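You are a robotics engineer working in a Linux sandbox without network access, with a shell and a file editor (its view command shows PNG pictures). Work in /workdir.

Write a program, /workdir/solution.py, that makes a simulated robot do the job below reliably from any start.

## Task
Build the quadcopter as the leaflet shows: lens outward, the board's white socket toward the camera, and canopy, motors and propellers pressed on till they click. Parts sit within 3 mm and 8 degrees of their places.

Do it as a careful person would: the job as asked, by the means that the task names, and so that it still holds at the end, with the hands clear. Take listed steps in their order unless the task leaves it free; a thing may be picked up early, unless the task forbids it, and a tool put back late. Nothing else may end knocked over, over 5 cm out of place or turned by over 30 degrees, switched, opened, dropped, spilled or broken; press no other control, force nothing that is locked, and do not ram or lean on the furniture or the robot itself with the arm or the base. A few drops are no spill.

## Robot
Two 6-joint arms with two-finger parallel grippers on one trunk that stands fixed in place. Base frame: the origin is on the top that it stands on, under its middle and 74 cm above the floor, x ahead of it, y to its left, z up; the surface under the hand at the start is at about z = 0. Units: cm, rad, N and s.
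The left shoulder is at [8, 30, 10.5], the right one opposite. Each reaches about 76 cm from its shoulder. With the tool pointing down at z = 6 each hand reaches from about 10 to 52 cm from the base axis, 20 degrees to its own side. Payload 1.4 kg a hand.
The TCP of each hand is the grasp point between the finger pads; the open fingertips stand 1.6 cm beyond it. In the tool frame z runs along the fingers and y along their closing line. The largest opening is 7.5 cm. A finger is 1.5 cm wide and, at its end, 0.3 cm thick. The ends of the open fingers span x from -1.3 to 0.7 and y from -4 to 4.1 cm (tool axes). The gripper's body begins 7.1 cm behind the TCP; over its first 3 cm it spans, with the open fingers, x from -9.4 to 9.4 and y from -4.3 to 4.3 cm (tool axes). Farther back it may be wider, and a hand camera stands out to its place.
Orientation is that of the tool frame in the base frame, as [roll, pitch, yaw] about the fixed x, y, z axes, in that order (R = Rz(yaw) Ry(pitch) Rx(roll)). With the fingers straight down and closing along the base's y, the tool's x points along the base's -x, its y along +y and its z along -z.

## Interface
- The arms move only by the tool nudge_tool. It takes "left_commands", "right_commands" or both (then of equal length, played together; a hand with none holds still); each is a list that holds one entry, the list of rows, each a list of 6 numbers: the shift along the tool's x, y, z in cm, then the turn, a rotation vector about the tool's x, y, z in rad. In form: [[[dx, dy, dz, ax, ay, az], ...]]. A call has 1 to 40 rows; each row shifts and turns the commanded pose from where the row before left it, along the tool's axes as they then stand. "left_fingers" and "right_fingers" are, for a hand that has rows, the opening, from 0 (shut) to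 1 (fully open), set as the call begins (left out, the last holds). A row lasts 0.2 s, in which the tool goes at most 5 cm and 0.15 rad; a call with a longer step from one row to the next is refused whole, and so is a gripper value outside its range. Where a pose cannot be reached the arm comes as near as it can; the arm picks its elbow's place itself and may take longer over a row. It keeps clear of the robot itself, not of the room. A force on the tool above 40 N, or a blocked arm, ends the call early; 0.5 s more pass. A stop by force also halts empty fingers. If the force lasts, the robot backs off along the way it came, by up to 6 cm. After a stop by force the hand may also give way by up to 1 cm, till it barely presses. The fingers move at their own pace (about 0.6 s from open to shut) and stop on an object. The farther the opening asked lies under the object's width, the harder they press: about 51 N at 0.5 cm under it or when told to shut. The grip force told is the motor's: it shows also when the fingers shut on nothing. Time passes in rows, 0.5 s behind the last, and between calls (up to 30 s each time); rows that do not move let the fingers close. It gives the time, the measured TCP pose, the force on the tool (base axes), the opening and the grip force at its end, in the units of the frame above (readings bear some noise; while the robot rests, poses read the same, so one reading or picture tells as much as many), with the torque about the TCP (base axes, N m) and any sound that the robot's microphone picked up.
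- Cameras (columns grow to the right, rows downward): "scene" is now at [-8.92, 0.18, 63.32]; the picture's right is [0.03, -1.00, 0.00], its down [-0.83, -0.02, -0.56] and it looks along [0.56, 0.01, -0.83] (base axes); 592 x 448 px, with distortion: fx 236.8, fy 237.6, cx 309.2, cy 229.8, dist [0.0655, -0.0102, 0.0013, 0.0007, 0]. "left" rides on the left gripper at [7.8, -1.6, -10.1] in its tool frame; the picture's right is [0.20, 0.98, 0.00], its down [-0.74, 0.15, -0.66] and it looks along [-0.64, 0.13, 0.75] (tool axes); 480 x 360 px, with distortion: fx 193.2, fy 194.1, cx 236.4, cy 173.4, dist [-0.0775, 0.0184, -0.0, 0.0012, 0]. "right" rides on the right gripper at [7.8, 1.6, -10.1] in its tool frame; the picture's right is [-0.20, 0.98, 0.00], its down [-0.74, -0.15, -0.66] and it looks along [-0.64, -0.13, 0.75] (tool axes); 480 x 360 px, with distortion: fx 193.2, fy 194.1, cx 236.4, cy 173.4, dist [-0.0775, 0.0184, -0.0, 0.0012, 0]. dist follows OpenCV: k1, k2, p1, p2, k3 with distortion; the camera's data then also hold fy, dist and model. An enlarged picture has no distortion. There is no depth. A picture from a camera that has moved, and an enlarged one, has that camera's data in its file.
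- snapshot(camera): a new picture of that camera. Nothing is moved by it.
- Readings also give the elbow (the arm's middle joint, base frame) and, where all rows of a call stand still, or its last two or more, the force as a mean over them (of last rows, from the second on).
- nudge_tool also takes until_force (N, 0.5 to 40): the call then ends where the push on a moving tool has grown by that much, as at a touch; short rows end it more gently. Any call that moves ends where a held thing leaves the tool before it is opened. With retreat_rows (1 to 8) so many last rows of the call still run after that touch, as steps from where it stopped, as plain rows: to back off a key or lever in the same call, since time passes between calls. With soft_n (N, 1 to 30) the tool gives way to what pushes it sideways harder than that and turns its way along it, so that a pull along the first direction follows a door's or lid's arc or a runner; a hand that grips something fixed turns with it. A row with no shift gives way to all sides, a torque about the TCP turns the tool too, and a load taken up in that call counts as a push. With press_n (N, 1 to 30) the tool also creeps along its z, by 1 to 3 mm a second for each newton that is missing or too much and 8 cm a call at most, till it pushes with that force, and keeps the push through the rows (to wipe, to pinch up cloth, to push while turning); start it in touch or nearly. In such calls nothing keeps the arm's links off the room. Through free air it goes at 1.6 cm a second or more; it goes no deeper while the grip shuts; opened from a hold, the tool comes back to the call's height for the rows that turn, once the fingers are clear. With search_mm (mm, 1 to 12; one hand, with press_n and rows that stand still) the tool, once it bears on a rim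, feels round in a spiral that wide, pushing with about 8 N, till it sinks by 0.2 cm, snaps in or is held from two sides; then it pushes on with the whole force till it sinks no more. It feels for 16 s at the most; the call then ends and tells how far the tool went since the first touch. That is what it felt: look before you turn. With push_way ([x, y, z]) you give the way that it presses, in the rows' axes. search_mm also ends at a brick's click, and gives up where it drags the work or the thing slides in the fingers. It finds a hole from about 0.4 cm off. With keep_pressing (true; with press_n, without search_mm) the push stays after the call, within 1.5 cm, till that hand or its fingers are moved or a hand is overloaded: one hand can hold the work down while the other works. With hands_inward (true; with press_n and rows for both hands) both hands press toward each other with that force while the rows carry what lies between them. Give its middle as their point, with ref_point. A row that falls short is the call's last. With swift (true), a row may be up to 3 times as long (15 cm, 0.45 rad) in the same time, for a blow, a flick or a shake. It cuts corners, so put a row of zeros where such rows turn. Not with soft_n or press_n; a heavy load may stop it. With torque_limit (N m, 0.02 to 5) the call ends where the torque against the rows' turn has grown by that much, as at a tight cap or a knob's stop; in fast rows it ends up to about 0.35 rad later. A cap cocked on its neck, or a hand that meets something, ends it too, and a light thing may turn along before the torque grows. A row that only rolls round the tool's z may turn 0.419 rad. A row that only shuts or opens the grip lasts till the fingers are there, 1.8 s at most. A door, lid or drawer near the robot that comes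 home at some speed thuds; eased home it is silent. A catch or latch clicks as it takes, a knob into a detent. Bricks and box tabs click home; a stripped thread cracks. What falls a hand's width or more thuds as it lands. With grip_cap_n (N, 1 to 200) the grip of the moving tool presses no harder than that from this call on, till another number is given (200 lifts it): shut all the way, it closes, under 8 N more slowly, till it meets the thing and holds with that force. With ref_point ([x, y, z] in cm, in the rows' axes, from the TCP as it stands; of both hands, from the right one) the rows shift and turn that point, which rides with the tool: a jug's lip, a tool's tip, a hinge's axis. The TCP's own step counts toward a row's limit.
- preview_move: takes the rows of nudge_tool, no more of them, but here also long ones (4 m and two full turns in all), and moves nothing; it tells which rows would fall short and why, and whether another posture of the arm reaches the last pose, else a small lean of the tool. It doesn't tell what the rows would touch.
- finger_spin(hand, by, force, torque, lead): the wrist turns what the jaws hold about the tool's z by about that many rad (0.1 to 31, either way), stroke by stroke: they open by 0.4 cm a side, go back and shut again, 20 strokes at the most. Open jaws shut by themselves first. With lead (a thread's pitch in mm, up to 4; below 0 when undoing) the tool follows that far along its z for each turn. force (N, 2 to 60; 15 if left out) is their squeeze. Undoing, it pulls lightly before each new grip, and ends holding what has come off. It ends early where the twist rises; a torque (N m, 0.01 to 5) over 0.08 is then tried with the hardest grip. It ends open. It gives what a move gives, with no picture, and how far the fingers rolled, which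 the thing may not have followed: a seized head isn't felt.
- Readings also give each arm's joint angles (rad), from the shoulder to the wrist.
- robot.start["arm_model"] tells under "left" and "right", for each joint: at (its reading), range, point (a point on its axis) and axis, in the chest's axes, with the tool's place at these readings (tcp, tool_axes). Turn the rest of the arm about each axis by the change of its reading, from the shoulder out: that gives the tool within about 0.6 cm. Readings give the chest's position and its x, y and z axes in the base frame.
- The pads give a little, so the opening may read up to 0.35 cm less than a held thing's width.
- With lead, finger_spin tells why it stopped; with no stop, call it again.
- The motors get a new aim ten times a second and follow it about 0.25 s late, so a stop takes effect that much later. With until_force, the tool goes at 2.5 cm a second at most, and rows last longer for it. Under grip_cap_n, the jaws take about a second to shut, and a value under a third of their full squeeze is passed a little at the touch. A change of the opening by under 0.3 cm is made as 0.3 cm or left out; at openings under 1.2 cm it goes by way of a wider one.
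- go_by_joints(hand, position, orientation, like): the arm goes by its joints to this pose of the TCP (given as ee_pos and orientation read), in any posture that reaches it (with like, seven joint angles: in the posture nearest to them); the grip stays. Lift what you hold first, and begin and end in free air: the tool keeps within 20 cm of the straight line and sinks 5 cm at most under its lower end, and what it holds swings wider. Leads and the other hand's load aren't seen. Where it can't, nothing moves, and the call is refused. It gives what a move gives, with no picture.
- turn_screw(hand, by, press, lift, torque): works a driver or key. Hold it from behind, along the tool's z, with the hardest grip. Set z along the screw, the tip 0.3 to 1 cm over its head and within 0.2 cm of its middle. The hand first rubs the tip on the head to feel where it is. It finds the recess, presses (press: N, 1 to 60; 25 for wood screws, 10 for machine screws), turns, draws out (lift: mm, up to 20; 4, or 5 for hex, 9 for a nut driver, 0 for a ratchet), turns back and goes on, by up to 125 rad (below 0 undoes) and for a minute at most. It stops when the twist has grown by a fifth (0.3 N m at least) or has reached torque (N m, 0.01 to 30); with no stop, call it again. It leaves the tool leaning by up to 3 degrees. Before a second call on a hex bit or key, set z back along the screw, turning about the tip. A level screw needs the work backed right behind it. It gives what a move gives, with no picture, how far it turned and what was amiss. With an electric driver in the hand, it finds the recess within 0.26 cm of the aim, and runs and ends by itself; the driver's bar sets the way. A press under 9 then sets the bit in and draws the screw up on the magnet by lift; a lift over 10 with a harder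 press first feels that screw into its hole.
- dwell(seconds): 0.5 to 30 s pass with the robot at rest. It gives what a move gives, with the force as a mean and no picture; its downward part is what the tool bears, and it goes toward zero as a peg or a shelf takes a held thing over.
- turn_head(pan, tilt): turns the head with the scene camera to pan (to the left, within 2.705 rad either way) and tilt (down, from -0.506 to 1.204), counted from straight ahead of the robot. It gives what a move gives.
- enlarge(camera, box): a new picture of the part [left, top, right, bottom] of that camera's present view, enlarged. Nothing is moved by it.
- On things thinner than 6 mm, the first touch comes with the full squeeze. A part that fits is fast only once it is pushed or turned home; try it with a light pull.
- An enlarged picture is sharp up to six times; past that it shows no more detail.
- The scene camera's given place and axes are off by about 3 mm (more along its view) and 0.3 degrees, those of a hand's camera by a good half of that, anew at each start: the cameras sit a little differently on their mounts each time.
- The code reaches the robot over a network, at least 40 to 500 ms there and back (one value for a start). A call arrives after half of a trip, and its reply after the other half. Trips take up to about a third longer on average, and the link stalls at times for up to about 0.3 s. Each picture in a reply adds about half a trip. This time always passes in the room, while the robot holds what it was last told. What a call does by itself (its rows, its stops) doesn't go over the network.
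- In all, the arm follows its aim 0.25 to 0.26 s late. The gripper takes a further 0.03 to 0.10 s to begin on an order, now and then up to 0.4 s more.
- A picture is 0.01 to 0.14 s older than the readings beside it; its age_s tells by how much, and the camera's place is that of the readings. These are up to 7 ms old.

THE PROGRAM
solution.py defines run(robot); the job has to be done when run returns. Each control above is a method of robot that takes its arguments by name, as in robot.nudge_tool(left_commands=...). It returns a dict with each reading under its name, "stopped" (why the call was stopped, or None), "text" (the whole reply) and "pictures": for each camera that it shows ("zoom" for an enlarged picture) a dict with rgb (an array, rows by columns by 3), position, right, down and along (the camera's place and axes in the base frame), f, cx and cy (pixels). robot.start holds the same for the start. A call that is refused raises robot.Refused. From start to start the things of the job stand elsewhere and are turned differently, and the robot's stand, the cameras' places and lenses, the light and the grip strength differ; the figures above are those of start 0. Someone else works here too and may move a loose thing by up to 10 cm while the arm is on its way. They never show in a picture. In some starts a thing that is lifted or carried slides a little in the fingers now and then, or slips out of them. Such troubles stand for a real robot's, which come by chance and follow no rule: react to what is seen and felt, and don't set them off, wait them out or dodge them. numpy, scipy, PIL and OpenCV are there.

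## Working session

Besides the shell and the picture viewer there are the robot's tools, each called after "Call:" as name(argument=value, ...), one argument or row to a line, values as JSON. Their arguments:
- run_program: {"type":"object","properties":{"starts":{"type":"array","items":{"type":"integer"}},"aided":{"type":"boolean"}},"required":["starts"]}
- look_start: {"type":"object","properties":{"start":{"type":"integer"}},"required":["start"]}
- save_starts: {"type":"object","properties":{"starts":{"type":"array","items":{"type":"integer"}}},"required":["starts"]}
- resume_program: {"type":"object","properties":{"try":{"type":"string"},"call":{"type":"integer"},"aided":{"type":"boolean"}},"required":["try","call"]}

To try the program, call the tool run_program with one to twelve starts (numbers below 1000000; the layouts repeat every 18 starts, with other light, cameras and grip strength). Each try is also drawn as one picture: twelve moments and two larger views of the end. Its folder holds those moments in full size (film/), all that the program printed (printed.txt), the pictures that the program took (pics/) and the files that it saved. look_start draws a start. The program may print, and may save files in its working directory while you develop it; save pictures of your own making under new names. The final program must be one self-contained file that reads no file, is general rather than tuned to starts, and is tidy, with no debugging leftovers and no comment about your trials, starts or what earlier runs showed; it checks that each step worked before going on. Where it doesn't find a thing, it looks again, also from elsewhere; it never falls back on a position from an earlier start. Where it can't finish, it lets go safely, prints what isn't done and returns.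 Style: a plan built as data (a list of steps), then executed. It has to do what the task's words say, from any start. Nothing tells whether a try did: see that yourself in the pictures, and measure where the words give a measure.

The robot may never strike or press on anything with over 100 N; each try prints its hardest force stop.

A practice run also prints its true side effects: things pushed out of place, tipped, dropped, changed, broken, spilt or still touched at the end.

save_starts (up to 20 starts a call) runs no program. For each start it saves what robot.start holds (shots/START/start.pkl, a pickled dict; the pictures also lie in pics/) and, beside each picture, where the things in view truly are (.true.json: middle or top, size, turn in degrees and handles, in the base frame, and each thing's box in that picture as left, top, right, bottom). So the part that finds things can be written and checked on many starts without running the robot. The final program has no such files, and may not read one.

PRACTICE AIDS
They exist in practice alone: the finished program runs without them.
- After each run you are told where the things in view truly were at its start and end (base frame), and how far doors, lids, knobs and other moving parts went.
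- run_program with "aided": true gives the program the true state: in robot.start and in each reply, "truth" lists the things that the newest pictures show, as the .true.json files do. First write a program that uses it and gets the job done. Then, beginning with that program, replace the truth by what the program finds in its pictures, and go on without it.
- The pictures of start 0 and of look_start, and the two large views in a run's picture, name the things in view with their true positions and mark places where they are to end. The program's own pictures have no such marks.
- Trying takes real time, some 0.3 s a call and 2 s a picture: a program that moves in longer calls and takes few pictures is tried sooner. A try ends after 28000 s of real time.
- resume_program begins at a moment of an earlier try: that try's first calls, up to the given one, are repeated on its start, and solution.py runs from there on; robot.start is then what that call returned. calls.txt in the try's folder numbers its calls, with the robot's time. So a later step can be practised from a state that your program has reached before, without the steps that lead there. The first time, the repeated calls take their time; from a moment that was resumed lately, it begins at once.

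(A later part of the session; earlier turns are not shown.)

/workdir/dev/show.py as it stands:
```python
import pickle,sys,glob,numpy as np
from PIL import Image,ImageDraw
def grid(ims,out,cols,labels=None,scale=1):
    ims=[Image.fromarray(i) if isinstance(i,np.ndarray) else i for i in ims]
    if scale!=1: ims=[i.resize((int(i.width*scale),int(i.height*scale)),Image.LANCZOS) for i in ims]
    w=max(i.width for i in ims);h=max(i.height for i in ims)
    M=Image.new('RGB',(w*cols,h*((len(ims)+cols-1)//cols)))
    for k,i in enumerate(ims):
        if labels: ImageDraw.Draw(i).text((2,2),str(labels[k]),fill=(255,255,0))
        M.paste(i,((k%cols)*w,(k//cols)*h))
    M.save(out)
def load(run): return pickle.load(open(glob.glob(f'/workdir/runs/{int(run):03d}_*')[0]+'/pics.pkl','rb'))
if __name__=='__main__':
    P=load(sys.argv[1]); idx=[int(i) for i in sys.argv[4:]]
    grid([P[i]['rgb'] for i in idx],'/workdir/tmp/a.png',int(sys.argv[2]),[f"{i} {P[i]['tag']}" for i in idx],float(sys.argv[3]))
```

```bash
cd /workdir; cat src/e_planning.py
```

```text
# ---------------------------------------------------------------- things, and ways to take and move them

class Thing:
    """Something on the bench. A part that is built in has a seat: its pose in the frame."""

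    def __init__(self, kind, place, shape=None):
        self.kind, self.place, self.shape, self.seat = kind, place, shape or SHAPES[kind], None

    @property
    def middle(self):
        return apply(self.place, self.shape.middle)

    @property
    def body(self):
        return self.shape, self.place


# holds: the tool's turn in the part, the point between the pads, the part's width there, and a cost.
# turns: how many turns about z leave the part the same. foot: half the size of what goes into the seat.
# Heights over the seat: proud, where it rests before it clicks; mouth, where it meets the rim; clear, where it is free.
Kind = namedtuple("Kind", "holds turns foot proud mouth clear")
ACROSS_X, ACROSS_Y, ACROSS_Z = down(PI / 2), down(0), rot_x(PI / 2)


def propeller_kind(handed):
    """A propeller is seated by its hub. The dear holds, low on the hub or on a blade, are for turning it upright."""
    twist = rot_x(0.32 * handed)
    holds = [(rot_z(yaw) @ ACROSS_Y, (0, 0, 0.85), 1.5, 4 * abs(yaw)) for yaw in (0, -0.35, 0.35)]
    holds.append((ACROSS_Y, (0, 0, 0.3), 1.5, 5))
    holds += [(twist @ ACROSS_Z @ rot_z(roll), (3.3, 0, 0.725) + 0.4 * handed * twist[:, 1], 0.1, 5) for roll in (0, PI)]
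    return Kind(holds, 2, (0.25, 0.25), 0.13, 0.8, 1.9)


KINDS = {
    "battery": Kind([(ACROSS_X, (0, -0.4, 1.15), 2.5, 0), (ACROSS_Y, (0, 0, 1.3), 5.5, 3)],
                    2, (1.25, 2.75), 0, 0.5, 3.0),
    "board": Kind([(ACROSS_X, (0, 0, 1.0), 1.78, 0), (ACROSS_Y, (0, 0, 1.0), 1.58, 0.2)], 1, (1.85, 1.85), 0, 0.55, 1.7),
    "canopy": Kind([(ACROSS_X, (0, 0, 1.3), 5.0, 0)], 4, (2.2, 2.2), 0.13, 0.38, 2.3),
    "camera": Kind([(ACROSS_X, (0, 0, 1.75), 1.9, 0), (ACROSS_X, (0, 0, 1.3), 1.9, 0.5), (ACROSS_Y, (0, -0.5, 1.5), 2.6, 9)],
                   1, (0.95, 0.8), 0, 0.82, 1.9),
    "motor": Kind([(ACROSS_Y, (0, 0, 1.8), 1.8, 0), (ACROSS_Y, (0, 0, 1.2), 1.8, 0.3), (ACROSS_Z, (0, 0, 1.5), 3.0, 3)],
                  24, (0.7, 0.7), 0.13, 0.84, 2.0),
    "orange": propeller_kind(1), "blue": propeller_kind(-1)}
PROPELLERS = ("orange", "blue")
PAD = np.array([0.03, 0, 1.05])  # the middle of the pads' round ends, in the tool's axes
HOVER, GAP_TO_TAKE, GAP_TO_LEAVE = 4.0, 0.5, 0.35

Grasp = namedtuple("Grasp", "tool width cost")
Move = namedtuple("Move", "cost arm grasp start end rest")  # the part's poses when taken, let go and at rest


@lru_cache(maxsize=None)
def grasps_of(kind):
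    return [Grasp(pose(point, turn @ rot_z(roll) @ rot_y(lean)) @ pose(-PAD), width, cost)
            for turn, point, width, cost in KINDS[kind].holds
            for roll in ((0, PI) if KINDS[kind].turns == 1 or turn is ACROSS_Z else (0,))
            for lean in np.radians(np.arange(-180, 180, 6))]


def twins(kind, place):
    turns = KINDS[kind].turns
    return [place @ pose(turn=rot_z(2 * PI * k / turns)) for k in range(turns)]


def lattice(xs, ys, zs, pitch):
    axes = [np.linspace(a, b, int((b - a) / pitch) + 2) for a, b in (xs, ys, zs)]
    points = np.stack(np.meshgrid(*axes), -1).reshape(-1, 3)
    return points[((points == points.min(0)) | (points == points.max(0))).any(1)]


@lru_cache(maxsize=64)
def hand_points(sign, opening):
    """Points all over a hand, in the tool's axes."""
    cuts = np.array(FINGER_CUTS)[::-1]
    levels = np.r_[np.arange(1.6, -1.5, -0.3), np.arange(-2, -6.1, -1.0)]
    front, rear, pad, back = (np.interp(levels, cuts[:, 0], column) for column in cuts.T[1:])
    fingers = [np.c_[front + share * (rear - front), s * (opening / 2 + y), levels]
               for s in (-1, 1) for y in (pad, back) for share in (0, 0.5, 1)]
    return np.vstack(fingers + [lattice((-9.4, 0.7), both(4.3), (-10.1, -7.1), 1.6),
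                                lattice((-8, -0.8), both(3.6), (-27, -10.1), 4),
                                lattice((6.5, 10.2), (-1.6 * sign - 2, -1.6 * sign + 2), (-13, -9.3), 2)])


def distance_to(points, things, enough):
    ranges = cdist(np.reshape([thing.middle for thing in things], (-1, 3)), points)
    for thing, far in zip(things, ranges):
        if (near := far < thing.shape.radius + enough).any():
            enough = thing.shape.distance(apply(inv(thing.place), points[near]), enough)
    return enough


def clearance(points, things, enough):
    """How near points come to the bench or a thing on it, if nearer than enough."""
    return distance_to(points, things, min(enough, float(points[:, 2].min())))


def lean_of(tool):
    return PI - tilt_of(tool)


def levelled(turn):
    """A part's attitude, set right so that the axis that is nearest to upright stands upright."""
    axis = np.argmax(np.abs(turn[2]))
    return turn_onto(turn[:, axis] * np.sign(turn[2, axis]), UP) @ turn


def laid(shape, turn, x, y):
    """The pose of a shape that lies on the bench with its middle over x, y."""
    corners = (shape.corners - shape.middle) @ turn.T
    return pose((x, y, -corners[:, 2].min()), turn) @ pose(-shape.middle)


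def grounded(part, place, things):
    """A part's pose, raised or lowered onto what it lies on: a single camera is unsure of heights."""
    points = apply(place, part.shape.corners)
    above, lift = points.mean(0) + 1000 * UP, -points[:, 2].min()
    for thing in things:
        if thing.kind in ("frame", "plank", "rest") or thing.seat is not None:
            depth = thing.shape.cast(apply(inv(thing.place), above), unit(points - above) @ thing.place[:3, :3])[0]
            lift = max(lift, (np.linalg.norm(points - above, axis=1) - depth).max())
    return raised(place, lift)


def is_upright(place):
    return tilt_of(place) < 0.7


def fence(things):
    """Walls round the things on the bench: the hands keep inside them, as nothing is known of what lies beyond."""
    middles = np.array([thing.middle for thing in things])
    far = max(thing.middle[0] + (7 if thing.kind == "leaflet" else 12) for thing in things)
    right, left = min(middles[:, 1].min() - 15, -43), max(middles[:, 1].max() + 15, 43)
    xs, ys = (-40, 110), both(110)
    return Shape([Solid(box(x, y, (0, 90)), "wall") for x, y in (((far, 110), ys), (xs, (-110, right)), (xs, (left, 110)))])


def lifted(arm, joints, height, inward):
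    """Joints for the same tool turn at a height at least, and as much nearer to the shoulder as that needs."""
    tool, wanted = arm.tool_at(joints), np.clip(room(joints) - 0.01, 0.04, 0.08)
    home = np.r_[(shoulder(arm.sign) - apply(tool, -HAND))[:2], 0]
    ways = np.minimum(np.r_[np.arange(inward, inward + 30, 1.5), -2, -4, -6, -9], max(norm(home) - 14, 0))
    options = [arm.joints_for(pose(way * unit(home) + max(height - tool[2, 3], 0) * UP) @ tool) for way in ways]
    best = max(options, key=lambda option: min(room(option), wanted))
    return np.clip(best, LOWEST + wanted, HIGHEST - wanted)


def routes(arm, end, things, pace):
    """Tracks of joints through free air, for the hand and what it holds, the lowest first."""
    points = hand_points(arm.sign, round(arm.width, 1))
    if arm.load:
        points = np.vstack([points, apply(arm.grip, arm.load.shape.outer)])
    things = [thing for thing in things if thing is not arm.load]

    def free(joints):
        cloud = apply(arm.tool_at(joints), points)
        return min(distance_to(cloud, things, 2.0), cloud[:, 2].min() - 1.8, body_gap(arm.sign, joints, points, 2) + 0.7)

    start, tried = arm.joints, set()
    first, last = free(start) - 0.2, free(end) - 0.2
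    for margin, inward, height in itertools.product((1.7, 0.7), (0, 6, 14, -6), (0, 7, 9.5, 13, 18, 26)):
        marks = [start, lifted(arm, start, height, inward), lifted(arm, end, height, inward), end]
        legs, key = list(zip(marks, marks[1:])), (margin, *np.round(marks, 2).ravel())
        if key not in tried and all(free(joints) > min(needed, margin) for leg, needed in zip(legs, (first, margin, last))
                                    for joints in arm.arc(*leg, 1.2)):
            yield [joints for a, b in legs if norm(a - b) > 1e-4 for joints in arm.arc(a, b, pace)] or [end]
        tried.add(key)


def reach_cost(arm, tool, lean_price=1.0, rolled=False):
    """What speaks against working at a pose as far as the arm alone goes; infinite where it cannot."""
    if tool[2, 2] > -0.45 or not rolled and (tool[2, 2] > -0.7 or abs(tool[2, 1]) > 0.5):
        return np.inf
    if min(arm.sign * tool[1, 3], arm.sign * apply(tool, -HAND)[1]) < -19:  # the other arm is parked there
        return np.inf
    if any(norm((tool - other)[:3, 3]) < 2 and norm((tool - other)[:3, :3]) < 0.25 for other in arm.declined):
        return np.inf
    spare = min(room(arm.joints_for(tool)), room(arm.joints_for(raised(tool, HOVER))) + 0.03)
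    if spare < 0.05:
        return np.inf
    return (lean_price * lean_of(tool) ** 2 + (0 if rolled else 12) * tool[2, 1] ** 2 + 6 * max(0.25 - spare, 0)
            + norm(tool[:2, 3] - shoulder(arm.sign)[:2]) / 50)


def crowding_cost(arm, tool, width, gap, things, wanted, least=0.1):
    """What speaks against a pose as far as the things round the hand go; infinite where one is nearer than least."""
    shut, opened = (hand_points(arm.sign, round(min(w, 7.5), 1)) for w in (width, width + 2 * gap))
    tips = np.tile(shut[:, 2] > -1.5, 5)
    points = np.vstack([apply(tool, shut)] + [apply(raised(tool, height), opened) for height in (0, 1, 2.2, HOVER)])
    far = clearance(points[~tips], things, 1.5)
    near = clearance(points[tips], things, wanted) if far > 0.3 + 2 * least else -np.inf
    if near <= least:
        return np.inf
    body = min(body_gap(arm.sign, arm.joints_for(raised(tool, height)), opened, 2.5) for height in (0, HOVER))
    return 3 * (1 - near / wanted) + 2 * (1.5 - far) + 0.7 * (2.5 - body) ** 2 if body > least - 1.6 else np.inf


def tipping_cost(tool, frame):
    """Under load a hand pushes along the line from its soft wrist. Pushed outward at a corner, the frame tips."""
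    local = inv(frame) @ tool
    corner, push = apply(local, PAD)[:2], local[:2, :3] @ (0.15, 0, 1)
    return 25 * max((push * np.sign(corner)).max() - 0.05, 0) if np.abs(corner).min() > CUP / 2 else 0


def cheapest(options, further_cost, limit=np.inf, enough=8):
    """The best of some (cost, ...) once a further cost, dear to work out, is added; None if there is none."""
    best = None
    for option in sorted(options, key=cost_of):
        if option[0] >= limit or not enough:
            break
        total = option[0] + further_cost(*option[1:])
        enough -= total < np.inf
        if total < limit:
            limit, best = total, (total, *option[1:])
    return best


def cost_of(option):
    return option[0] if option else np.inf


class Planner:
    """Finds the next move that brings a part nearer to its seat: into it, or to a free spot."""

    def __init__(self, arms, part, seat, things, failed=()):
        self.arms, self.part, self.seat, self.failed = arms, part, seat, failed
        self.things = [thing for thing in things if thing is not part]
        self.grasps, self.prospects = grasps_of(part.kind), {}
        self.is_propeller = part.kind in PROPELLERS
        frame = next(thing.place for thing in things if thing.kind == "frame")

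        def seating_cost(arm, tool):
            return reach_cost(arm, tool, 8.0) + tipping_cost(tool, frame) * (1 if self.is_propeller else 0.3)

        self.seatings = [(found[0] + self.grasp_cost(arm, grasp), arm, grasp, found[1])
                         for arm in arms for grasp in self.grasps if lean_of(grasp.tool) < 0.6 and grasp.cost < 5
                         if (found := self.best_twin(arm, grasp, seat, GAP_TO_LEAVE, 0.3, seating_cost))]

    def next_move(self):
        place = self.part.place
        if not is_upright(place):
            return self.set_down(place, turning=True) or self.set_down(place)
        move = self.direct(place)
        move = self.set_down(place, limit=cost_of(move) - 2.5) or move
        return self.is_propeller and self.sweep(place, cost_of(move)) or move

    def grasp_cost(self, arm, grasp):
        """A grasp costs more the more it is like those that have failed."""
        gaps = [norm(step_between(move.grasp.tool, grasp.tool)[3:]) for move in self.failed if move.arm is arm]
        return grasp.cost + sum(0.5 + 1.5 * np.exp(-(gap / 0.2) ** 2) for gap in gaps)

    def best_twin(self, arm, grasp, place, gap, wanted, pose_cost):
        def crowding(twin):
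            return crowding_cost(arm, twin @ grasp.tool, grasp.width, gap, self.things, wanted)

        return cheapest([(pose_cost(arm, twin @ grasp.tool), twin) for twin in twins(self.part.kind, place)], crowding)

    def taking(self, arm, grasp, place):
        return self.best_twin(arm, grasp, place, GAP_TO_TAKE, 0.8, reach_cost)

    def direct(self, place):
        best = cheapest(self.seatings, lambda arm, grasp, seat: cost_of(self.taking(arm, grasp, place)), enough=30)
        if not best:
            return None
        cost, arm, grasp, seat = best
        return Move(cost, arm, grasp, self.taking(arm, grasp, place)[1], seat, None)

    def spots(self):
        """Free places on the bench between the arms, the roomiest and nearest first."""
        radius = np.linalg.norm(self.part.shape.corners[:, :2], axis=1).max()
        rated = []
        for x, y in itertools.product(np.arange(14, 46, 2.0), np.arange(-34, 35, 2.0)):
            free = distance_to(np.array([[x, y, 0.5], [x, y, 1.4]]), self.things, radius + 5) - radius
            way = norm(self.part.middle[:2] - (x, y)) + norm(self.seat[:2, 3] - (x, y))
            rated.append((way / 40 + 0.5 * (5 - free) if free > 1.5 else np.inf, x, y))
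        chosen = []
        for cost, x, y in sorted(rated):
            if cost < np.inf and all(np.hypot(x - a, y - b) > 5 for _, a, b in chosen):
                chosen.append((cost, x, y))
        return chosen

    def attitudes(self, grasp, start, turning):
        """(cost, attitude when let go, attitude at rest). A part that is let go at a slant settles on its face."""
        turn = levelled(start[:3, :3])
        if not turning:
            return [(0.0, turn, turn)]
        axis, angle, slants = turn @ grasp.tool[:3, 1], PI / 2, (0.1, 0.2, 0.3, 0.4)
        if self.is_propeller and turn[2, 2] < -0.5:  # is stood on the tip of a blade, and topples
            angle, slants = PI, (1.33, 1.43)
        elif self.is_propeller:  # is turned about its blades, by a roll of the hand
            axis, slants = turn[:, 0], (0.25, 0.35, 0.45)
        senses = [s for s in (-1, 1) if (rot(s * angle * axis) @ turn)[2, 2] > turn[2, 2] + 0.5]
        options = [(12 * (slant ** 2 - slants[0] ** 2), rot(s * (angle - slant) * axis) @ turn, rot(s * angle * axis) @ turn)
                   for s in senses for slant in slants]
        return [o for o in options if (o[1] @ grasp.tool[:3, :3])[2, 2] < (-0.45 if self.is_propeller else -0.7)]

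    def takings(self, place, turning):
        grasps = [grasp for grasp in self.grasps if not turning or self.is_propeller or abs(grasp.tool[2, 1]) < 0.5]
        return sorted(((found[0] + self.grasp_cost(arm, grasp) + slant_cost, arm, grasp, found[1], turn, rest)
                       for arm in self.arms for grasp in grasps if (found := self.taking(arm, grasp, place))
                       for slant_cost, turn, rest in self.attitudes(grasp, found[1], turning)), key=cost_of)

    def prospect(self, rest):
        """What the next move from a pose of rest would cost."""
        key = min(tuple(twin.round(1).ravel()) for twin in twins(self.part.kind, rest))
        if key not in self.prospects:
            self.prospects[key] = (cost_of(self.direct(rest)) if is_upright(rest)
                                   else min(map(cost_of, self.takings(rest, True)), default=np.inf))
        return self.prospects[key]

    def set_down(self, place, turning=False, limit=np.inf):
        """The best move to a free spot, with or without a quarter turn toward upright, if it costs under limit."""
        def landing(arm, grasp, start, end, rest):
            cost = crowding_cost(arm, end @ grasp.tool, grasp.width, GAP_TO_LEAVE, self.things, 0.5)
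            return cost if cost == np.inf else cost + min(self.prospect(rest), 20 if turning else np.inf)

        if limit < 7:
            return None
        takings, rolled, best, finds = self.takings(place, turning), turning and self.is_propeller, None, 0
        takings = [option for arm in self.arms for option in [o for o in takings if o[1] is arm][:8]]
        for spot_cost, x, y in self.spots():
            options = []
            for (cost, arm, grasp, start, turn, rest), yaw in itertools.product(takings, np.arange(12) * PI / 6):
                end = raised(laid(self.part.shape, rot_z(yaw) @ turn, x, y), 0.3 * rolled)
                options.append((cost + spot_cost + reach_cost(arm, end @ grasp.tool, rolled=rolled),
                                arm, grasp, start, end, laid(self.part.shape, rot_z(yaw) @ rest, x, y)))
            if found := cheapest(options, landing, limit):
                best, limit = Move(*found), found[0]
            finds += limit < 22 + takings[0][0] if takings else 5
            if finds == 5:
                break
        return best

    def sweep(self, place, limit):
        """The best move that turns a propeller where it lies, the shut fingers beside a blade, if it costs under limit."""
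        def crowding(arm, grasp, start, end):
            return self.prospect(end) + max(crowding_cost(arm, place @ grasp.tool, 0, GAP_TO_TAKE, self.things, 0.5)
                                            for place in (start, end))

        options = []
        for arm, start, sense, yaw, lean in itertools.product(self.arms, twins(self.part.kind, place), (-1, 1),
                                                              np.arange(12) * PI / 6, (0, -0.3, 0.3)):
            grasp = Grasp(pose((3.3, -1.6 * sense, 0.8), down(yaw) @ rot_y(lean)) @ pose(-PAD), 0, 3)
            end = start @ pose(turn=rot_z(1.15 * sense))
            options.append((self.grasp_cost(arm, grasp) + max(reach_cost(arm, p @ grasp.tool) for p in (start, end)),
                            arm, grasp, start, end))
        best = cheapest(options, crowding, limit) if limit > 10 else None
        return best and Move(*best, best[-1])

    def put_away(self, arm):
        """The best move to a free spot for the part as an arm holds it now."""
        def landing(end):
            return crowding_cost(arm, end @ grasp.tool, grasp.width, GAP_TO_LEAVE, self.things, 0.5, -0.5)

        grasp, turn = Grasp(inv(arm.grip), arm.held_width, 0), levelled((arm.tool @ arm.grip)[:3, :3])
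        ends = [(cost, laid(self.part.shape, rot_z(yaw) @ turn, x, y))
                for cost, x, y in self.spots() for yaw in np.arange(12) * PI / 6]
        best = cheapest([(cost + reach_cost(arm, end @ grasp.tool), end) for cost, end in ends], landing)
        return best and Move(best[0], arm, grasp, self.part.place, best[1], best[1])
```

```bash
cd /workdir; cat src/f_survey.py
```

```text
# ---------------------------------------------------------------- recognising things in a picture

# paint gives a kind away, on an area in cm2 at least; a sighting of it needs a least score;
# ways: the attitudes in which it can lie, each with the yaw after which it looks the same again.
Looks = namedtuple("Looks", "paint area least ways")
FLAT, ON_SIDE, ON_END, OVER = np.eye(3), rot_y(PI / 2), rot_x(PI / 2), rot_x(PI)
PROPELLER_WAYS = [(FLAT, PI), (ON_END, 2 * PI), (OVER, PI)]
LOOKS = {
    "frame": Looks("teal", 12, 0.45, [(FLAT, 2 * PI)]),
    "plank": Looks("pine", 40, 0.45, [(FLAT, PI)]),
    "battery": Looks("yellow", 2, 0.4, [(FLAT, PI), (ON_SIDE, PI), (ON_END, PI)]),
    "board": Looks("green", 2, 0.35, [(FLAT, 2 * PI)]),
    "canopy": Looks("white", 5, 0.65, [(FLAT, PI / 2), (ON_END, 2 * PI), (OVER, PI / 2)]),
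    "camera": Looks("grey", 1.5, 0.55, [(turn, 2 * PI) for turn in (FLAT, ON_SIDE, ON_SIDE.T, ON_END.T, OVER)]),
    "motor": Looks("red", 0.5, 0.38, [(FLAT, 0), (ON_SIDE, 2 * PI)]),
    "orange": Looks("orange", 1.5, 0.45, PROPELLER_WAYS), "blue": Looks("blue", 1.5, 0.45, PROPELLER_WAYS)}
SEEN = ("frame", "plank", "rest", *KINDS)
Sighting = namedtuple("Sighting", "score pose")


def stitched(tiles):
    """One picture from enlarged ones of a camera that stood still."""
    f = tiles[0]["f"]
    first = np.min([-np.array([t["cx"], t["cy"]]) * f / t["f"] for t in tiles], 0)
    last = np.max([(np.array(t["rgb"].shape[1::-1]) - (t["cx"], t["cy"])) * f / t["f"] for t in tiles], 0)
    width, height = (last - first).astype(int)
    rgb = np.zeros((height, width, 3), np.uint8)
    for t in tiles:
        shift = -(np.array([t["cx"], t["cy"]]) - 0.5) * f / t["f"] - first - 0.5
        cv2.warpAffine(np.asarray(t["rgb"], np.uint8), np.c_[np.eye(2) * f / t["f"], shift], (width, height), rgb,
                       cv2.INTER_LINEAR, cv2.BORDER_TRANSPARENT)
    return dict(tiles[0], rgb=rgb, cx=-first[0], cy=-first[1])


def mesh(xs, ys):
    return np.stack(np.meshgrid(xs, ys), -1)


def bench_pixels(picture, xs, ys):
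    return picture.project(np.dstack([mesh(xs, ys), np.zeros((len(ys), len(xs)))]))


def balanced(data, hidden=()):
    """A picture whose brightness and colour cast are set by the wood of the bench."""
    picture = Picture(data)
    pixels = bench_pixels(picture, np.arange(10.0, 45), np.arange(-40.0, 40))
    wood = sample(picture.rgb, pixels)[picture.inside(pixels)]
    gain = np.array([114, 84, 54]) / np.maximum(np.median(wood, axis=0), 1) if len(wood) > 50 else np.ones(3)
    return Picture(data, gain.mean() * np.clip(gain / gain.mean(), 0.84, 1.17), hidden)


def leaflet_in(picture):
    """Finds the leaflet by the straight white edge that it stands on, which is nearer than that of the wall."""
    xs, ys = np.arange(25, 75, 0.25), np.arange(-60, 60, 0.25)
    white = sample(picture.paint("white"), bench_pixels(picture, xs, ys))
    edge = np.roll(cv2.blur(white, (6, 1)), -6, 1) - np.roll(cv2.blur(white, (6, 1)), 6, 1)
    length = cv2.blur(edge, (1, 168))
    beyond = sum(np.roll(cv2.blur(np.abs(edge), (1, 16)), shift, 0) for shift in both(94))
    scores = np.where(length > 0.35, length - 0.1 * beyond - 0.02 * xs, -9)
    row, column = np.unravel_index(scores.argmax(), scores.shape)
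    if length[row, column] < 0.35:
        return None
    start = pose((xs[column] + 9.65, ys[row], 0))
    return fit_edges([picture], SHAPES["leaflet"], start, np.array([1, 2, 0.01, 0.001, 0.001, 0.05]), (), (14, 7, 4)).pose


def rest_under(picture, board):
    """The rest that a board lies on, if the picture shows one; the board was taken to lie on the bench."""
    x, y, height = picture.on_level(picture.project(board[:3, 3]), 1.3)
    start = pose((x, y, 0), board[:3, :3])
    fit = fit_edges([picture], SHAPES["rest"], start, np.array([0.3, 0.3, 0.01, 0.001, 0.001, 0.05]),
                    [(SHAPES["board"], raised(start, height))], (5, 3))
    log('rest', fit.match)
    return fit.pose if fit.match > 0.3 else None


def uncovered(picture, things):
    """Where a picture shows something other than these things and what rides with its camera."""
    masks, bodies = {}, [(t.kind, t.body) for t in things if t.kind not in ("fence", "rest")]
    for kind, (shape, place) in bodies + [("robot", body) for body in [(ROBOT, pose()), *picture.hidden]]:
        for solid in shape.solids:
            corners = apply(place, solid.corners)
            if apply(inv(picture.pose), corners)[:, 2].min() > 1:
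                paint = solid.paint if kind in SEEN else kind
                if paint not in masks:
                    masks[paint] = np.zeros(picture.rgb.shape[:2], np.uint8)
                cv2.fillConvexPoly(masks[paint], cv2.convexHull(picture.project(corners).round().astype(np.int32)), 1)
    free = picture.rgb.max(-1) > 0
    for paint, mask in masks.items():
        size = int(picture.f / 8) if paint == "leaflet" and picture.hidden else 5  # a hand is less sure of where it is
        mask = cv2.dilate(mask, np.ones((size, size), np.uint8)) > 0
        if paint in ("leaflet", "robot"):
            free &= ~mask
        elif paint in PAINTS and paint != "pine":
            free &= ~mask | (picture.paint(paint) < 0.2)
    return np.uint8(free)


def bore_bonus(picture, place):
    """What the upper face of a flat propeller's hub says for its pose: only the underside has a dark bore."""
    upright = place[2, 2] > 0
    spots = (picture.project(apply(place, lathe([(radius, 1.1 * upright)], sides=12))) for radius in (0.1, 0.55))
    middle, ring = (np.median(sample(picture.chroma[2], pixels[None])) for pixels in spots)
    dark = float(ramp(ring - middle, 0.2, 0.5))
    return 0.0 if abs(place[2, 2]) < 0.7 else -0.3 * dark if upright else 0.4 * dark - 0.15


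class Patch:
    """The part of a picture round a pixel, to try there how well a kind of thing explains its colours."""

    def __init__(self, picture, kind, pixel, known, riders=(), floor=None, span=0.8):
        self.picture, self.kind, self.shape, self.riders = picture, kind, SHAPES[kind], riders
        self.others = [thing.body for thing in known if thing.kind in SEEN]
        self.pixel, self.floor = pixel, floor or 0.0
        if kind in KINDS and floor is None:
            depth = picture.look_up(pixel[None], self.others)[0][0]
            self.floor = (picture.pose[2, 3] + depth * picture.rays(pixel)[2]) if depth < np.inf else 0.0
        self.scale = picture.scale(picture.on_level(pixel, self.floor + self.shape.middle[2]))
        self.pitch = max(self.shape.radius * self.scale / 36, 1.0)
        self.play, rim, size = (int(length * self.scale / self.pitch) + 1
                                for length in (0.35 * self.shape.radius + span, 0.4, 1.25 * self.shape.radius))
        self.brush = np.ones((2 * rim + 1, 2 * rim + 1), np.uint8)
        half = size + rim + self.play
        self.grid = pixel + self.pitch * mesh(*[np.arange(-half, half + 1)] * 2)
        self.free = np.float32(sample(uncovered(picture, known), self.grid) * picture.inside(self.grid))
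        self.maps = {}

    def paint(self, name):
        if name not in self.maps:
            self.maps[name] = sample(self.picture.paint(name), self.grid)
        return self.maps[name]

    def place(self, turn, pixel):
        level = laid(self.shape, turn, 0, 0)
        x, y, _ = self.picture.on_level(pixel, apply(level, self.shape.middle)[2] + self.floor)
        return pose((x, y, self.floor)) @ level

    def rate(self, place):
        """The area that a pose explains, less what speaks against it, at the best shift; its own area; that shift."""
        window = self.grid[self.play:-self.play, self.play:-self.play]
        offset = self.picture.project(apply(place, self.shape.middle)) - self.pixel
        bodies = [(self.shape, place)] + [(shape, place @ seat) for shape, seat in self.riders]
        paints = self.picture.look_up(window.reshape(-1, 2) + offset, bodies)[2].reshape(window.shape[:2])
        covered = np.float32(paints != "")
        ring = cv2.dilate(covered, self.brush) - covered
        scores = -cv2.matchTemplate(self.paint(LOOKS[self.kind].paint) * self.free, ring, cv2.TM_CCORR)
        for name in PAINTS.keys() & set(paints[covered > 0].tolist()):
            scores += cv2.matchTemplate((2 * self.paint(name) - 1) * self.free, np.float32(paints == name), cv2.TM_CCORR)
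        row, column = np.unravel_index(scores.argmax(), scores.shape)
        shown = (covered * self.free[row:row + len(covered), column:column + len(covered)]).sum()
        shift = self.pitch * (np.array([column, row]) - self.play)
        return scores.max(), max(shown, 0.4 * covered.sum(), 1), self.pixel + shift

    def guesses(self):
        """(score, area, pose) for the yaws and attitudes that explain more than their neighbours do, best first."""
        found = []
        for attitude, period in LOOKS[self.kind].ways:
            yaws = np.arange(0, max(period - 0.01, 0.01), PI / (24 if self.shape.radius > 4 else 12))
            turns = [rot_z(yaw) @ attitude for yaw in yaws]
            rated = [self.rate(self.place(turn, self.pixel)) for turn in turns]
            found += [(score, area, self.place(turns[k], pixel)) for k, (score, area, pixel) in enumerate(rated)
                      if score >= max(rated[k - 1][0], rated[(k + 1) % len(rated)][0])]
        return sorted(found, key=lambda guess: -guess[0])

    def best(self, rise=0.02):
        """The pose that fits colours and edges best. rise: how unsure the height of the bench is in this picture."""
        guesses, sightings = self.guesses(), []
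        top, area, _ = guesses[0]
        slant = 0.15 if self.kind in PROPELLERS or self.floor > 1.4 else 0.05 * rise
        doubt = np.array([1, 1, rise + 2 * slant, slant, slant, 0.2])
        reach = round((0.3 + 0.05 * self.shape.radius) * self.scale) + 1
        for score, _, start in guesses[:6]:
            if score > max(0.5 * top, 0.1 * area):
                others = self.others + [(shape, start @ seat) for shape, seat in self.riders]
                fit = fit_edges([self.picture], self.shape, start, doubt, others, (reach, max(reach // 2, 3), 3))
                bonus = bore_bonus(self.picture, fit.pose) if self.kind in PROPELLERS else 0
                sightings.append(Sighting((self.rate(fit.pose)[0] / area + fit.match) / 2 + bonus, fit.pose))
                log('guess', self.kind, sightings[-1].score, 2 * sightings[-1].score - fit.match, fit.match, fit.pose)
        usual = 0.1 * (self.kind != "motor")
        return max(sightings, key=lambda s: s.score + usual * is_upright(s.pose), default=Sighting(0, None))


def blobs(picture, kind, known):
    """The middles of the unexplained patches of a kind's paint that are on the bench and about its size."""
    looks, shape = LOOKS[kind], SHAPES[kind]
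    mask = (picture.paint(looks.paint, 1.5) > 0.6) * uncovered(picture, known)
    _, _, stats, pixels = cv2.connectedComponentsWithStats(mask)
    points = picture.on_level(pixels[1:], shape.middle[2])
    return [tuple(pixel) for count, pixel, point in zip(stats[1:, cv2.CC_STAT_AREA], pixels[1:], points)
            if looks.area < count / picture.scale(point) ** 2 < 12 * shape.radius ** 2
            and -8 < point[0] < 66 and abs(point[1]) < 58]


def sightings_of(picture, kind, count, known, riders=(), rise=0.02):
    """Up to count things of a kind in a picture, other than the known ones."""
    found, rated = [], {}
    while len(found) < count:
        pixels = blobs(picture, kind, known)
        for pixel in set(pixels) - rated.keys():
            rated[pixel] = Patch(picture, kind, np.array(pixel), known, riders).best(rise)
        best = max((rated[pixel] for pixel in pixels), key=lambda sighting: sighting.score, default=Sighting(0, None))
        if best.score < LOOKS[kind].least:
            break
        found.append(best)
        known = known + [Thing(kind, best.pose)]
    return found
```

```bash
cd /workdir; cat dev/lg.sh dev/tr.sh dev/sf.py dev/rs.sh dev/stub.py; ls runs | tail -30
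```

```text
#!/bin/bash
# usage: lg.sh RUN START [from-pattern] [to-pattern]; compact log
f=/workdir/runs/$(printf %03d $1)_start$2/log.txt
sed -n "/${3:-=====}/,${4:+/$4/}$([ -z "$4" ] && echo '$')p" $f | grep -v "slide 0.0[0-2]" | grep -v "refit frame" | sed "s/'//g; s/grip_cap_n/cap/; s/left_fingers/f/; s/right_fingers/f/" | cut -c1-150
#!/bin/bash
# usage: tr.sh RUN START NTH [before] [after]; lines round a Trouble
f=/workdir/runs/$(printf %03d $1)_start$2/log.txt
grep -v "^guess\|^room\|^slide\|^preview\|^rest" $f > /tmp/l.txt
n=$(grep -n "^Trouble" /tmp/l.txt | sed -n $3p | cut -d: -f1)
sed -n "$((n-${4:-8})),$((n+${5:-0}))p" /tmp/l.txt | sed "s/'//g; s/grip_cap_n/cap/; s/left_fingers/f/; s/right_fingers/f/" | cut -c1-${6:-135}
import sys,glob; sys.path.insert(0,'/workdir/dev')
from show import grid
from PIL import Image
# usage: sf.py RUN START cols scale fitnums
d=f'/workdir/runs/{int(sys.argv[1]):03d}_start{sys.argv[2]}'
def f(i): return d+'/fits/%04d.jpg'%int(i) if i.isdigit() else glob.glob(d+'/pics/%03d_*.png'%int(i[1:]))[0]
grid([Image.open(f(i)).convert('RGB') for i in sys.argv[5:]],'/workdir/tmp/a.png',int(sys.argv[3]),sys.argv[5:],float(sys.argv[4]))
#!/bin/bash
# usage: rs.sh RUN_DIR CALL [last]
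cat > /workdir/solution.py <<X
import os; os.environ['OMP_NUM_THREADS']=os.environ['OPENBLAS_NUM_THREADS']='1'
import sys; sys.path.insert(0,'/workdir/dev')
def run(robot):
    import harness; harness.go(robot,'/workdir/runs/$1/state_$2.pkl',${3:-99})
X
ls /workdir/runs/$1/state_$2.pkl
import os; os.environ['OMP_NUM_THREADS']=os.environ['OPENBLAS_NUM_THREADS']='1'
import sys; sys.path.insert(0,'/workdir/dev')
def run(robot):
    import harness; harness.go(robot)
028_start58
029_start58
030_start58
031_start63
032_start63
033_start63
034_start63
035_start63
036_start63
037_start73
037_start79
037_start84
037_start85
037_start86
037_start87
037_start88
037_start89
038_start63
039_start100
039_start101
039_start90
039_start91
039_start92
039_start93
039_start94
039_start95
039_start96
039_start97
039_start98
039_start99
```

```bash
cd /workdir; grep -n "^Trouble\|^=====" runs/039_start100/log.txt | cut -c1-120; dev/tr.sh 39 100 1 14 3; python3 dev/sf.py 039 100 2 0.8 163 164
```

```text
1:===== look over the bench step 0 call 0 wall 0
54:===== calibrate the left arm step 1 call 16 wall 67
67:===== calibrate the right arm step 2 call 29 wall 90
80:===== look for hidden parts step 3 call 42 wall 106
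81:===== battery into its tray step 4 call 42 wall 106
159:===== board onto the posts, socket to the nose step 5 call 82 wall 168
209:===== canopy over the board step 6 call 113 wall 211
260:===== camera into its pocket, lens outward step 7 call 146 wall 260
349:===== front right motor step 8 call 190 wall 305
433:===== front left motor step 9 call 252 wall 378
509:===== rear left motor step 10 call 306 wall 447
616:===== rear right motor step 11 call 386 wall 586
625:Trouble the motor is not where it was 
651:Trouble the motor is not where it was 
677:Trouble the motor is not where it was 
702:Trouble the motor is not where it was 
809:===== front right propeller step 12 call 543 wall 817
870:===== front left propeller step 13 call 582 wall 898
920:===== rear left propeller step 14 call 614 wall 952
934:Trouble the orange is not where it was 
1036:===== rear right propeller step 15 call 708 wall 1077
1087:===== check the whole, hands clear step 16 call 742 wall 1133
382 t412 L8 {press_n: 1} -> [21.08 1.85 5.12] F-0 3 3 w1.64 g54  
383 t413 L2 {cap: 200, f: 0.33} -> [21.13 1.86 5.01] F-0 2 0 w2.44 g0  
384 t414 L3  -> [21.07 2.02 8.86] F0 0 -2 w2.44 g0  
  #160 find frame m0.84 n148 [0.07 -0.06 0.08] [0.23 0.28 -0.12]
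  #161 refit motor m0.67 n420 [-0.01 -0.07 0.15] [0.15 -0.55 -0.24]
SEATED motor [-0.01 -0.07 0.15] [0.15 -0.55 -0.24]
  #162 refit motor m0.62 n420 [0.01 -0.01 0.00] [0.01 -0.01 0.31]
===== rear right motor step 11 call 386 wall 586
MOVE right True 36.00 36.81 8.00 1.80
388 t418 L12  -> [25.44 29.96 33.14] F-0 -1 -1 w2.44 g0  
391 t420 R2 {cap: 200, f: 0.45} -> [25.76 -30.51 32.90] F-0 0 -1 w3.37 g0  
393 t422 R9  -> [45.31 -26.39 4.86] F0 0 0 w3.37 g0  
  #163 recognise motor m0.00 n0 [0.00 0.00 0.00] [0.00 0.00 0.00]
  #164 recognise motor m0.25 n0 [9.55 -0.95 0.45] [-147.05 103.75 0.04]
Trouble the motor is not where it was 
396 t424 R2 {cap: 200, f: 0.56} -> [45.29 -26.34 4.81] F-1 1 -0 w4.17 g0  
397 t426 R3  -> [45.44 -26.17 8.64] F-1 -1 -1 w4.17 g0  
399 t428 R8  -> [25.93 -29.99 33.26] F0 0 -1 w4.17 g0  
```

View /workdir/tmp/a.png

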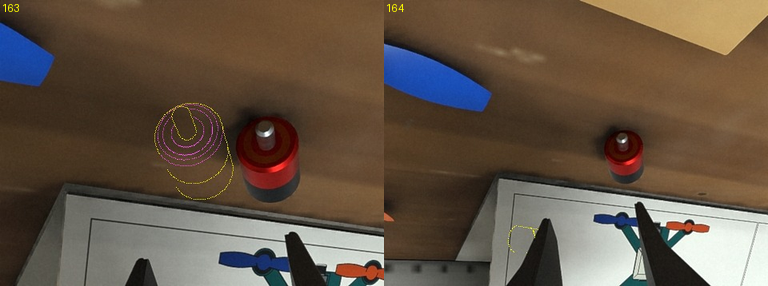

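```bash
cd /workdir; sed -n 54,80p runs/039_start100/log.txt | cut -c1-170; grep -n "recognise\|^MOVE" runs/039_start100/log.txt | cut -c1-120
```

```text
===== calibrate the left arm step 1 call 16 wall 67
18 t22 L12 {'left_fingers': 1.0} -> [14.58 0.06 13.01] F-0 1 -1 w7.50 g0  
  #2 fingers left m0.68 n472 [0.21 -0.03 -0.47] [0.05 0.02 0.00]
  #3 find frame m0.86 n356 [-0.87 -1.70 0.78] [-3.17 2.04 1.06]
errors [0.25 0.49 1.08 0.91 2.80 -0.74] [0.01 0.05 -0.00]
22 t25 L9 {'left_fingers': 1.0} -> [11.66 -3.44 10.35] F-0 0 1 w7.50 g0  
  #4 find frame m0.90 n344 [-0.19 0.07 -0.02] [-0.01 0.69 0.06]
errors [0.29 0.58 0.88 0.90 3.10 -0.70] [-0.02 0.09 -0.01]
25 t30 L18 {'left_fingers': 1.0} -> [16.54 -2.03 9.52] F1 -1 -1 w7.50 g0  
  #5 find frame m0.83 n376 [-0.04 -0.27 0.04] [-0.53 0.10 -0.22]
errors [0.45 0.44 1.14 0.96 3.20 -0.43] [0.09 0.05 0.00]
28 t34 L19  -> [25.88 29.91 32.77] F0 1 1 w7.50 g0  
  #6 refit frame m0.88 n372 [-0.00 0.00 0.01] [0.00 -0.01 -0.00]
===== calibrate the right arm step 2 call 29 wall 90
31 t38 R12 {'right_fingers': 1.0} -> [13.66 -6.41 12.59] F-1 0 0 w7.50 g0  
  #7 fingers right m0.73 n439 [-0.03 0.24 -0.33] [-0.08 0.07 0.01]
  #8 find frame m0.87 n373 [2.19 -3.44 0.19] [-5.39 1.57 2.34]
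errors [4.30 -0.99 0.93 -5.40 0.14 6.41] [-0.65 0.00 -0.03]
35 t41 R9 {'right_fingers': 1.0} -> [19.06 -7.05 9.92] F1 -1 0 w7.50 g0  
  #9 find frame m0.86 n352 [0.28 0.06 0.18] [-0.35 -0.31 0.64]
errors [3.93 -0.81 0.92 -5.69 -0.08 6.29] [-0.90 -0.14 -0.02]
38 t45 R17 {'right_fingers': 1.0} -> [14.15 -6.36 9.16] F0 1 -1 w7.50 g0  
  #10 find frame m0.81 n345 [0.13 0.32 -0.01] [0.53 0.20 -0.04]
errors [3.47 -0.86 1.03 -5.60 0.02 5.75] [-1.19 -0.08 -0.02]
41 t48 R9  -> [25.58 -29.98 33.01] F0 -0 -1 w7.50 g0  
  #11 refit frame m0.88 n372 [-0.00 -0.00 0.01] [0.00 -0.02 -0.00]
===== look for hidden parts step 3 call 42 wall 106
82:MOVE left False 6.02 6.00 2.26 2.50
87:  #12 recognise battery m0.93 n0 [-0.68 0.18 -0.58] [-0.16 2.01 -179.75]
160:MOVE left False 0.00 0.50 3.37 1.58
166:  #35 recognise board m0.77 n0 [-0.30 0.08 -0.33] [0.97 -0.05 -0.03]
210:MOVE right False 0.02 0.19 1.67 5.00
216:  #50 recognise canopy m1.03 n0 [0.23 2.18 -0.00] [0.73 0.26 179.90]
261:MOVE right False 12.00 11.51 2.15 1.90
270:  #66 recognise camera m0.86 n0 [-0.13 1.54 -0.07] [0.00 0.09 -0.26]
350:MOVE left True 30.00 42.81 8.18 1.80
355:  #91 recognise motor m0.84 n0 [-0.39 0.25 -0.33] [0.20 -0.36 0.32]
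382:  #98 recognise motor m0.71 n0 [-0.11 0.49 -0.12] [-0.43 -0.05 67.63]
383:MOVE right False 0.40 0.81 1.08 1.80
388:  #99 recognise motor m0.57 n0 [-0.01 0.97 -0.11] [0.04 1.08 59.34]
434:MOVE right True 24.00 43.08 11.45 1.80
438:  #114 recognise motor m0.74 n0 [-1.13 0.43 0.04] [25.81 177.93 0.14]
459:  #119 recognise motor m0.76 n0 [-0.16 -0.48 -0.00] [0.74 2.00 69.31]
460:MOVE right False 2.00 0.41 1.16 1.80
464:  #120 recognise motor m0.57 n0 [0.04 -0.05 0.05] [-0.36 -1.57 -13.50]
510:MOVE right True 12.00 12.00 9.15 1.80
514:  #135 recognise motor m0.14 n0 [0.36 2.95 -0.66] [0.06 0.70 -53.55]
516:  #136 recognise motor m0.90 n0 [-0.24 2.21 0.09] [0.13 -0.04 -0.80]
537:  #141 recognise motor m0.90 n0 [-0.26 -0.15 0.00] [0.60 0.64 -0.05]
538:MOVE left True 41.12 36.54 6.34 1.80
543:  #142 recognise motor m0.64 n0 [0.42 -0.66 -0.19] [138.44 -114.79 -1.30]
564:  #147 recognise motor m0.77 n0 [0.17 0.14 -0.38] [0.41 -0.03 -80.09]
565:MOVE left False 0.38 1.01 1.18 1.80
569:  #148 recognise motor m0.52 n0 [0.12 -0.03 -0.37] [0.33 0.98 -59.69]
617:MOVE right True 36.00 36.81 8.00 1.80
621:  #163 recognise motor m0.00 n0 [0.00 0.00 0.00] [0.00 0.00 0.00]
624:  #164 recognise motor m0.25 n0 [9.55 -0.95 0.45] [-147.05 103.75 0.04]
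644:MOVE right True 36.00 36.81 10.50 1.80
647:  #166 recognise motor m0.00 n0 [0.00 0.00 0.00] [0.00 0.00 0.00]
650:  #167 recognise motor m0.27 n0 [6.14 -2.42 1.10] [126.13 -128.32 0.04]
670:MOVE right True 30.00 37.08 12.99 1.80
673:  #169 recognise motor m0.00 n0 [0.00 0.00 0.00] [0.00 0.00 0.00]
676:  #170 recognise motor m0.27 n0 [5.56 1.24 -0.07] [54.76 -171.43 -0.07]
696:MOVE right True 42.00 36.54 14.74 1.80
699:  #172 recognise motor m0.00 n0 [0.00 0.00 0.00] [0.00 0.00 0.00]
701:  #173 recognise motor m0.18 n0 [11.14 0.06 0.45] [-121.84 132.47 0.06]
721:MOVE right True 24.00 43.08 15.84 1.80
724:  #175 recognise motor m0.00 n0 [0.00 0.00 0.00] [0.00 0.00 0.00]
728:  #176 recognise motor m0.72 n0 [0.37 2.68 -0.26] [-145.99 -105.15 0.87]
758:  #184 recognise motor m0.75 n0 [-0.08 -0.58 -0.11] [0.41 1.32 84.60]
759:MOVE left False 4.77 6.01 2.64 1.80
764:  #185 recognise motor m0.57 n0 [0.17 -1.02 -0.21] [0.73 -1.16 -13.38]
810:MOVE right False 1.20 0.49 2.88 1.50
816:  #200 recognise orange m0.94 n0 [0.34 0.91 -0.20] [-1.19 -0.01 179.97]
871:MOVE right False 1.43 0.65 3.20 1.50
876:  #217 recognise blue m0.84 n0 [0.96 2.28 -0.11] [1.35 0.17 1.75]
921:MOVE right False 12.52 11.84 7.70 1.50
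924:  #232 recognise orange m0.00 n0 [0.00 0.00 0.00] [0.00 0.00 0.00]
927:  #233 recognise orange m0.89 n0 [0.68 3.20 -0.37] [0.60 3.42 -0.53]
929:MOVE right True 40.59 42.00 15.83 1.50
932:  #234 recognise orange m0.00 n0 [0.00 0.00 0.00] [0.00 0.00 0.00]
933:  #235 recognise orange m0.00 n0 [0.00 0.00 0.00] [0.00 0.00 0.00]
948:  #237 recognise orange m0.89 n0 [1.70 2.48 -0.57] [26.80 9.17 -3.59]
949:MOVE right True 41.12 42.00 13.62 1.50
954:  #238 recognise orange m0.85 n0 [0.37 1.13 0.09] [1.84 0.02 0.61]
979:  #244 recognise orange m0.92 n0 [-0.28 -0.17 -0.35] [1.31 2.12 -0.46]
980:MOVE left False 2.50 0.01 4.34 1.50
986:  #245 recognise orange m0.97 n0 [0.38 -1.70 -0.36] [-0.78 -2.28 -1.03]
1037:MOVE right False 7.59 5.75 4.16 1.50
1043:  #262 recognise blue m0.81 n0 [2.35 1.29 -0.33] [-0.32 1.61 -1.15]
```

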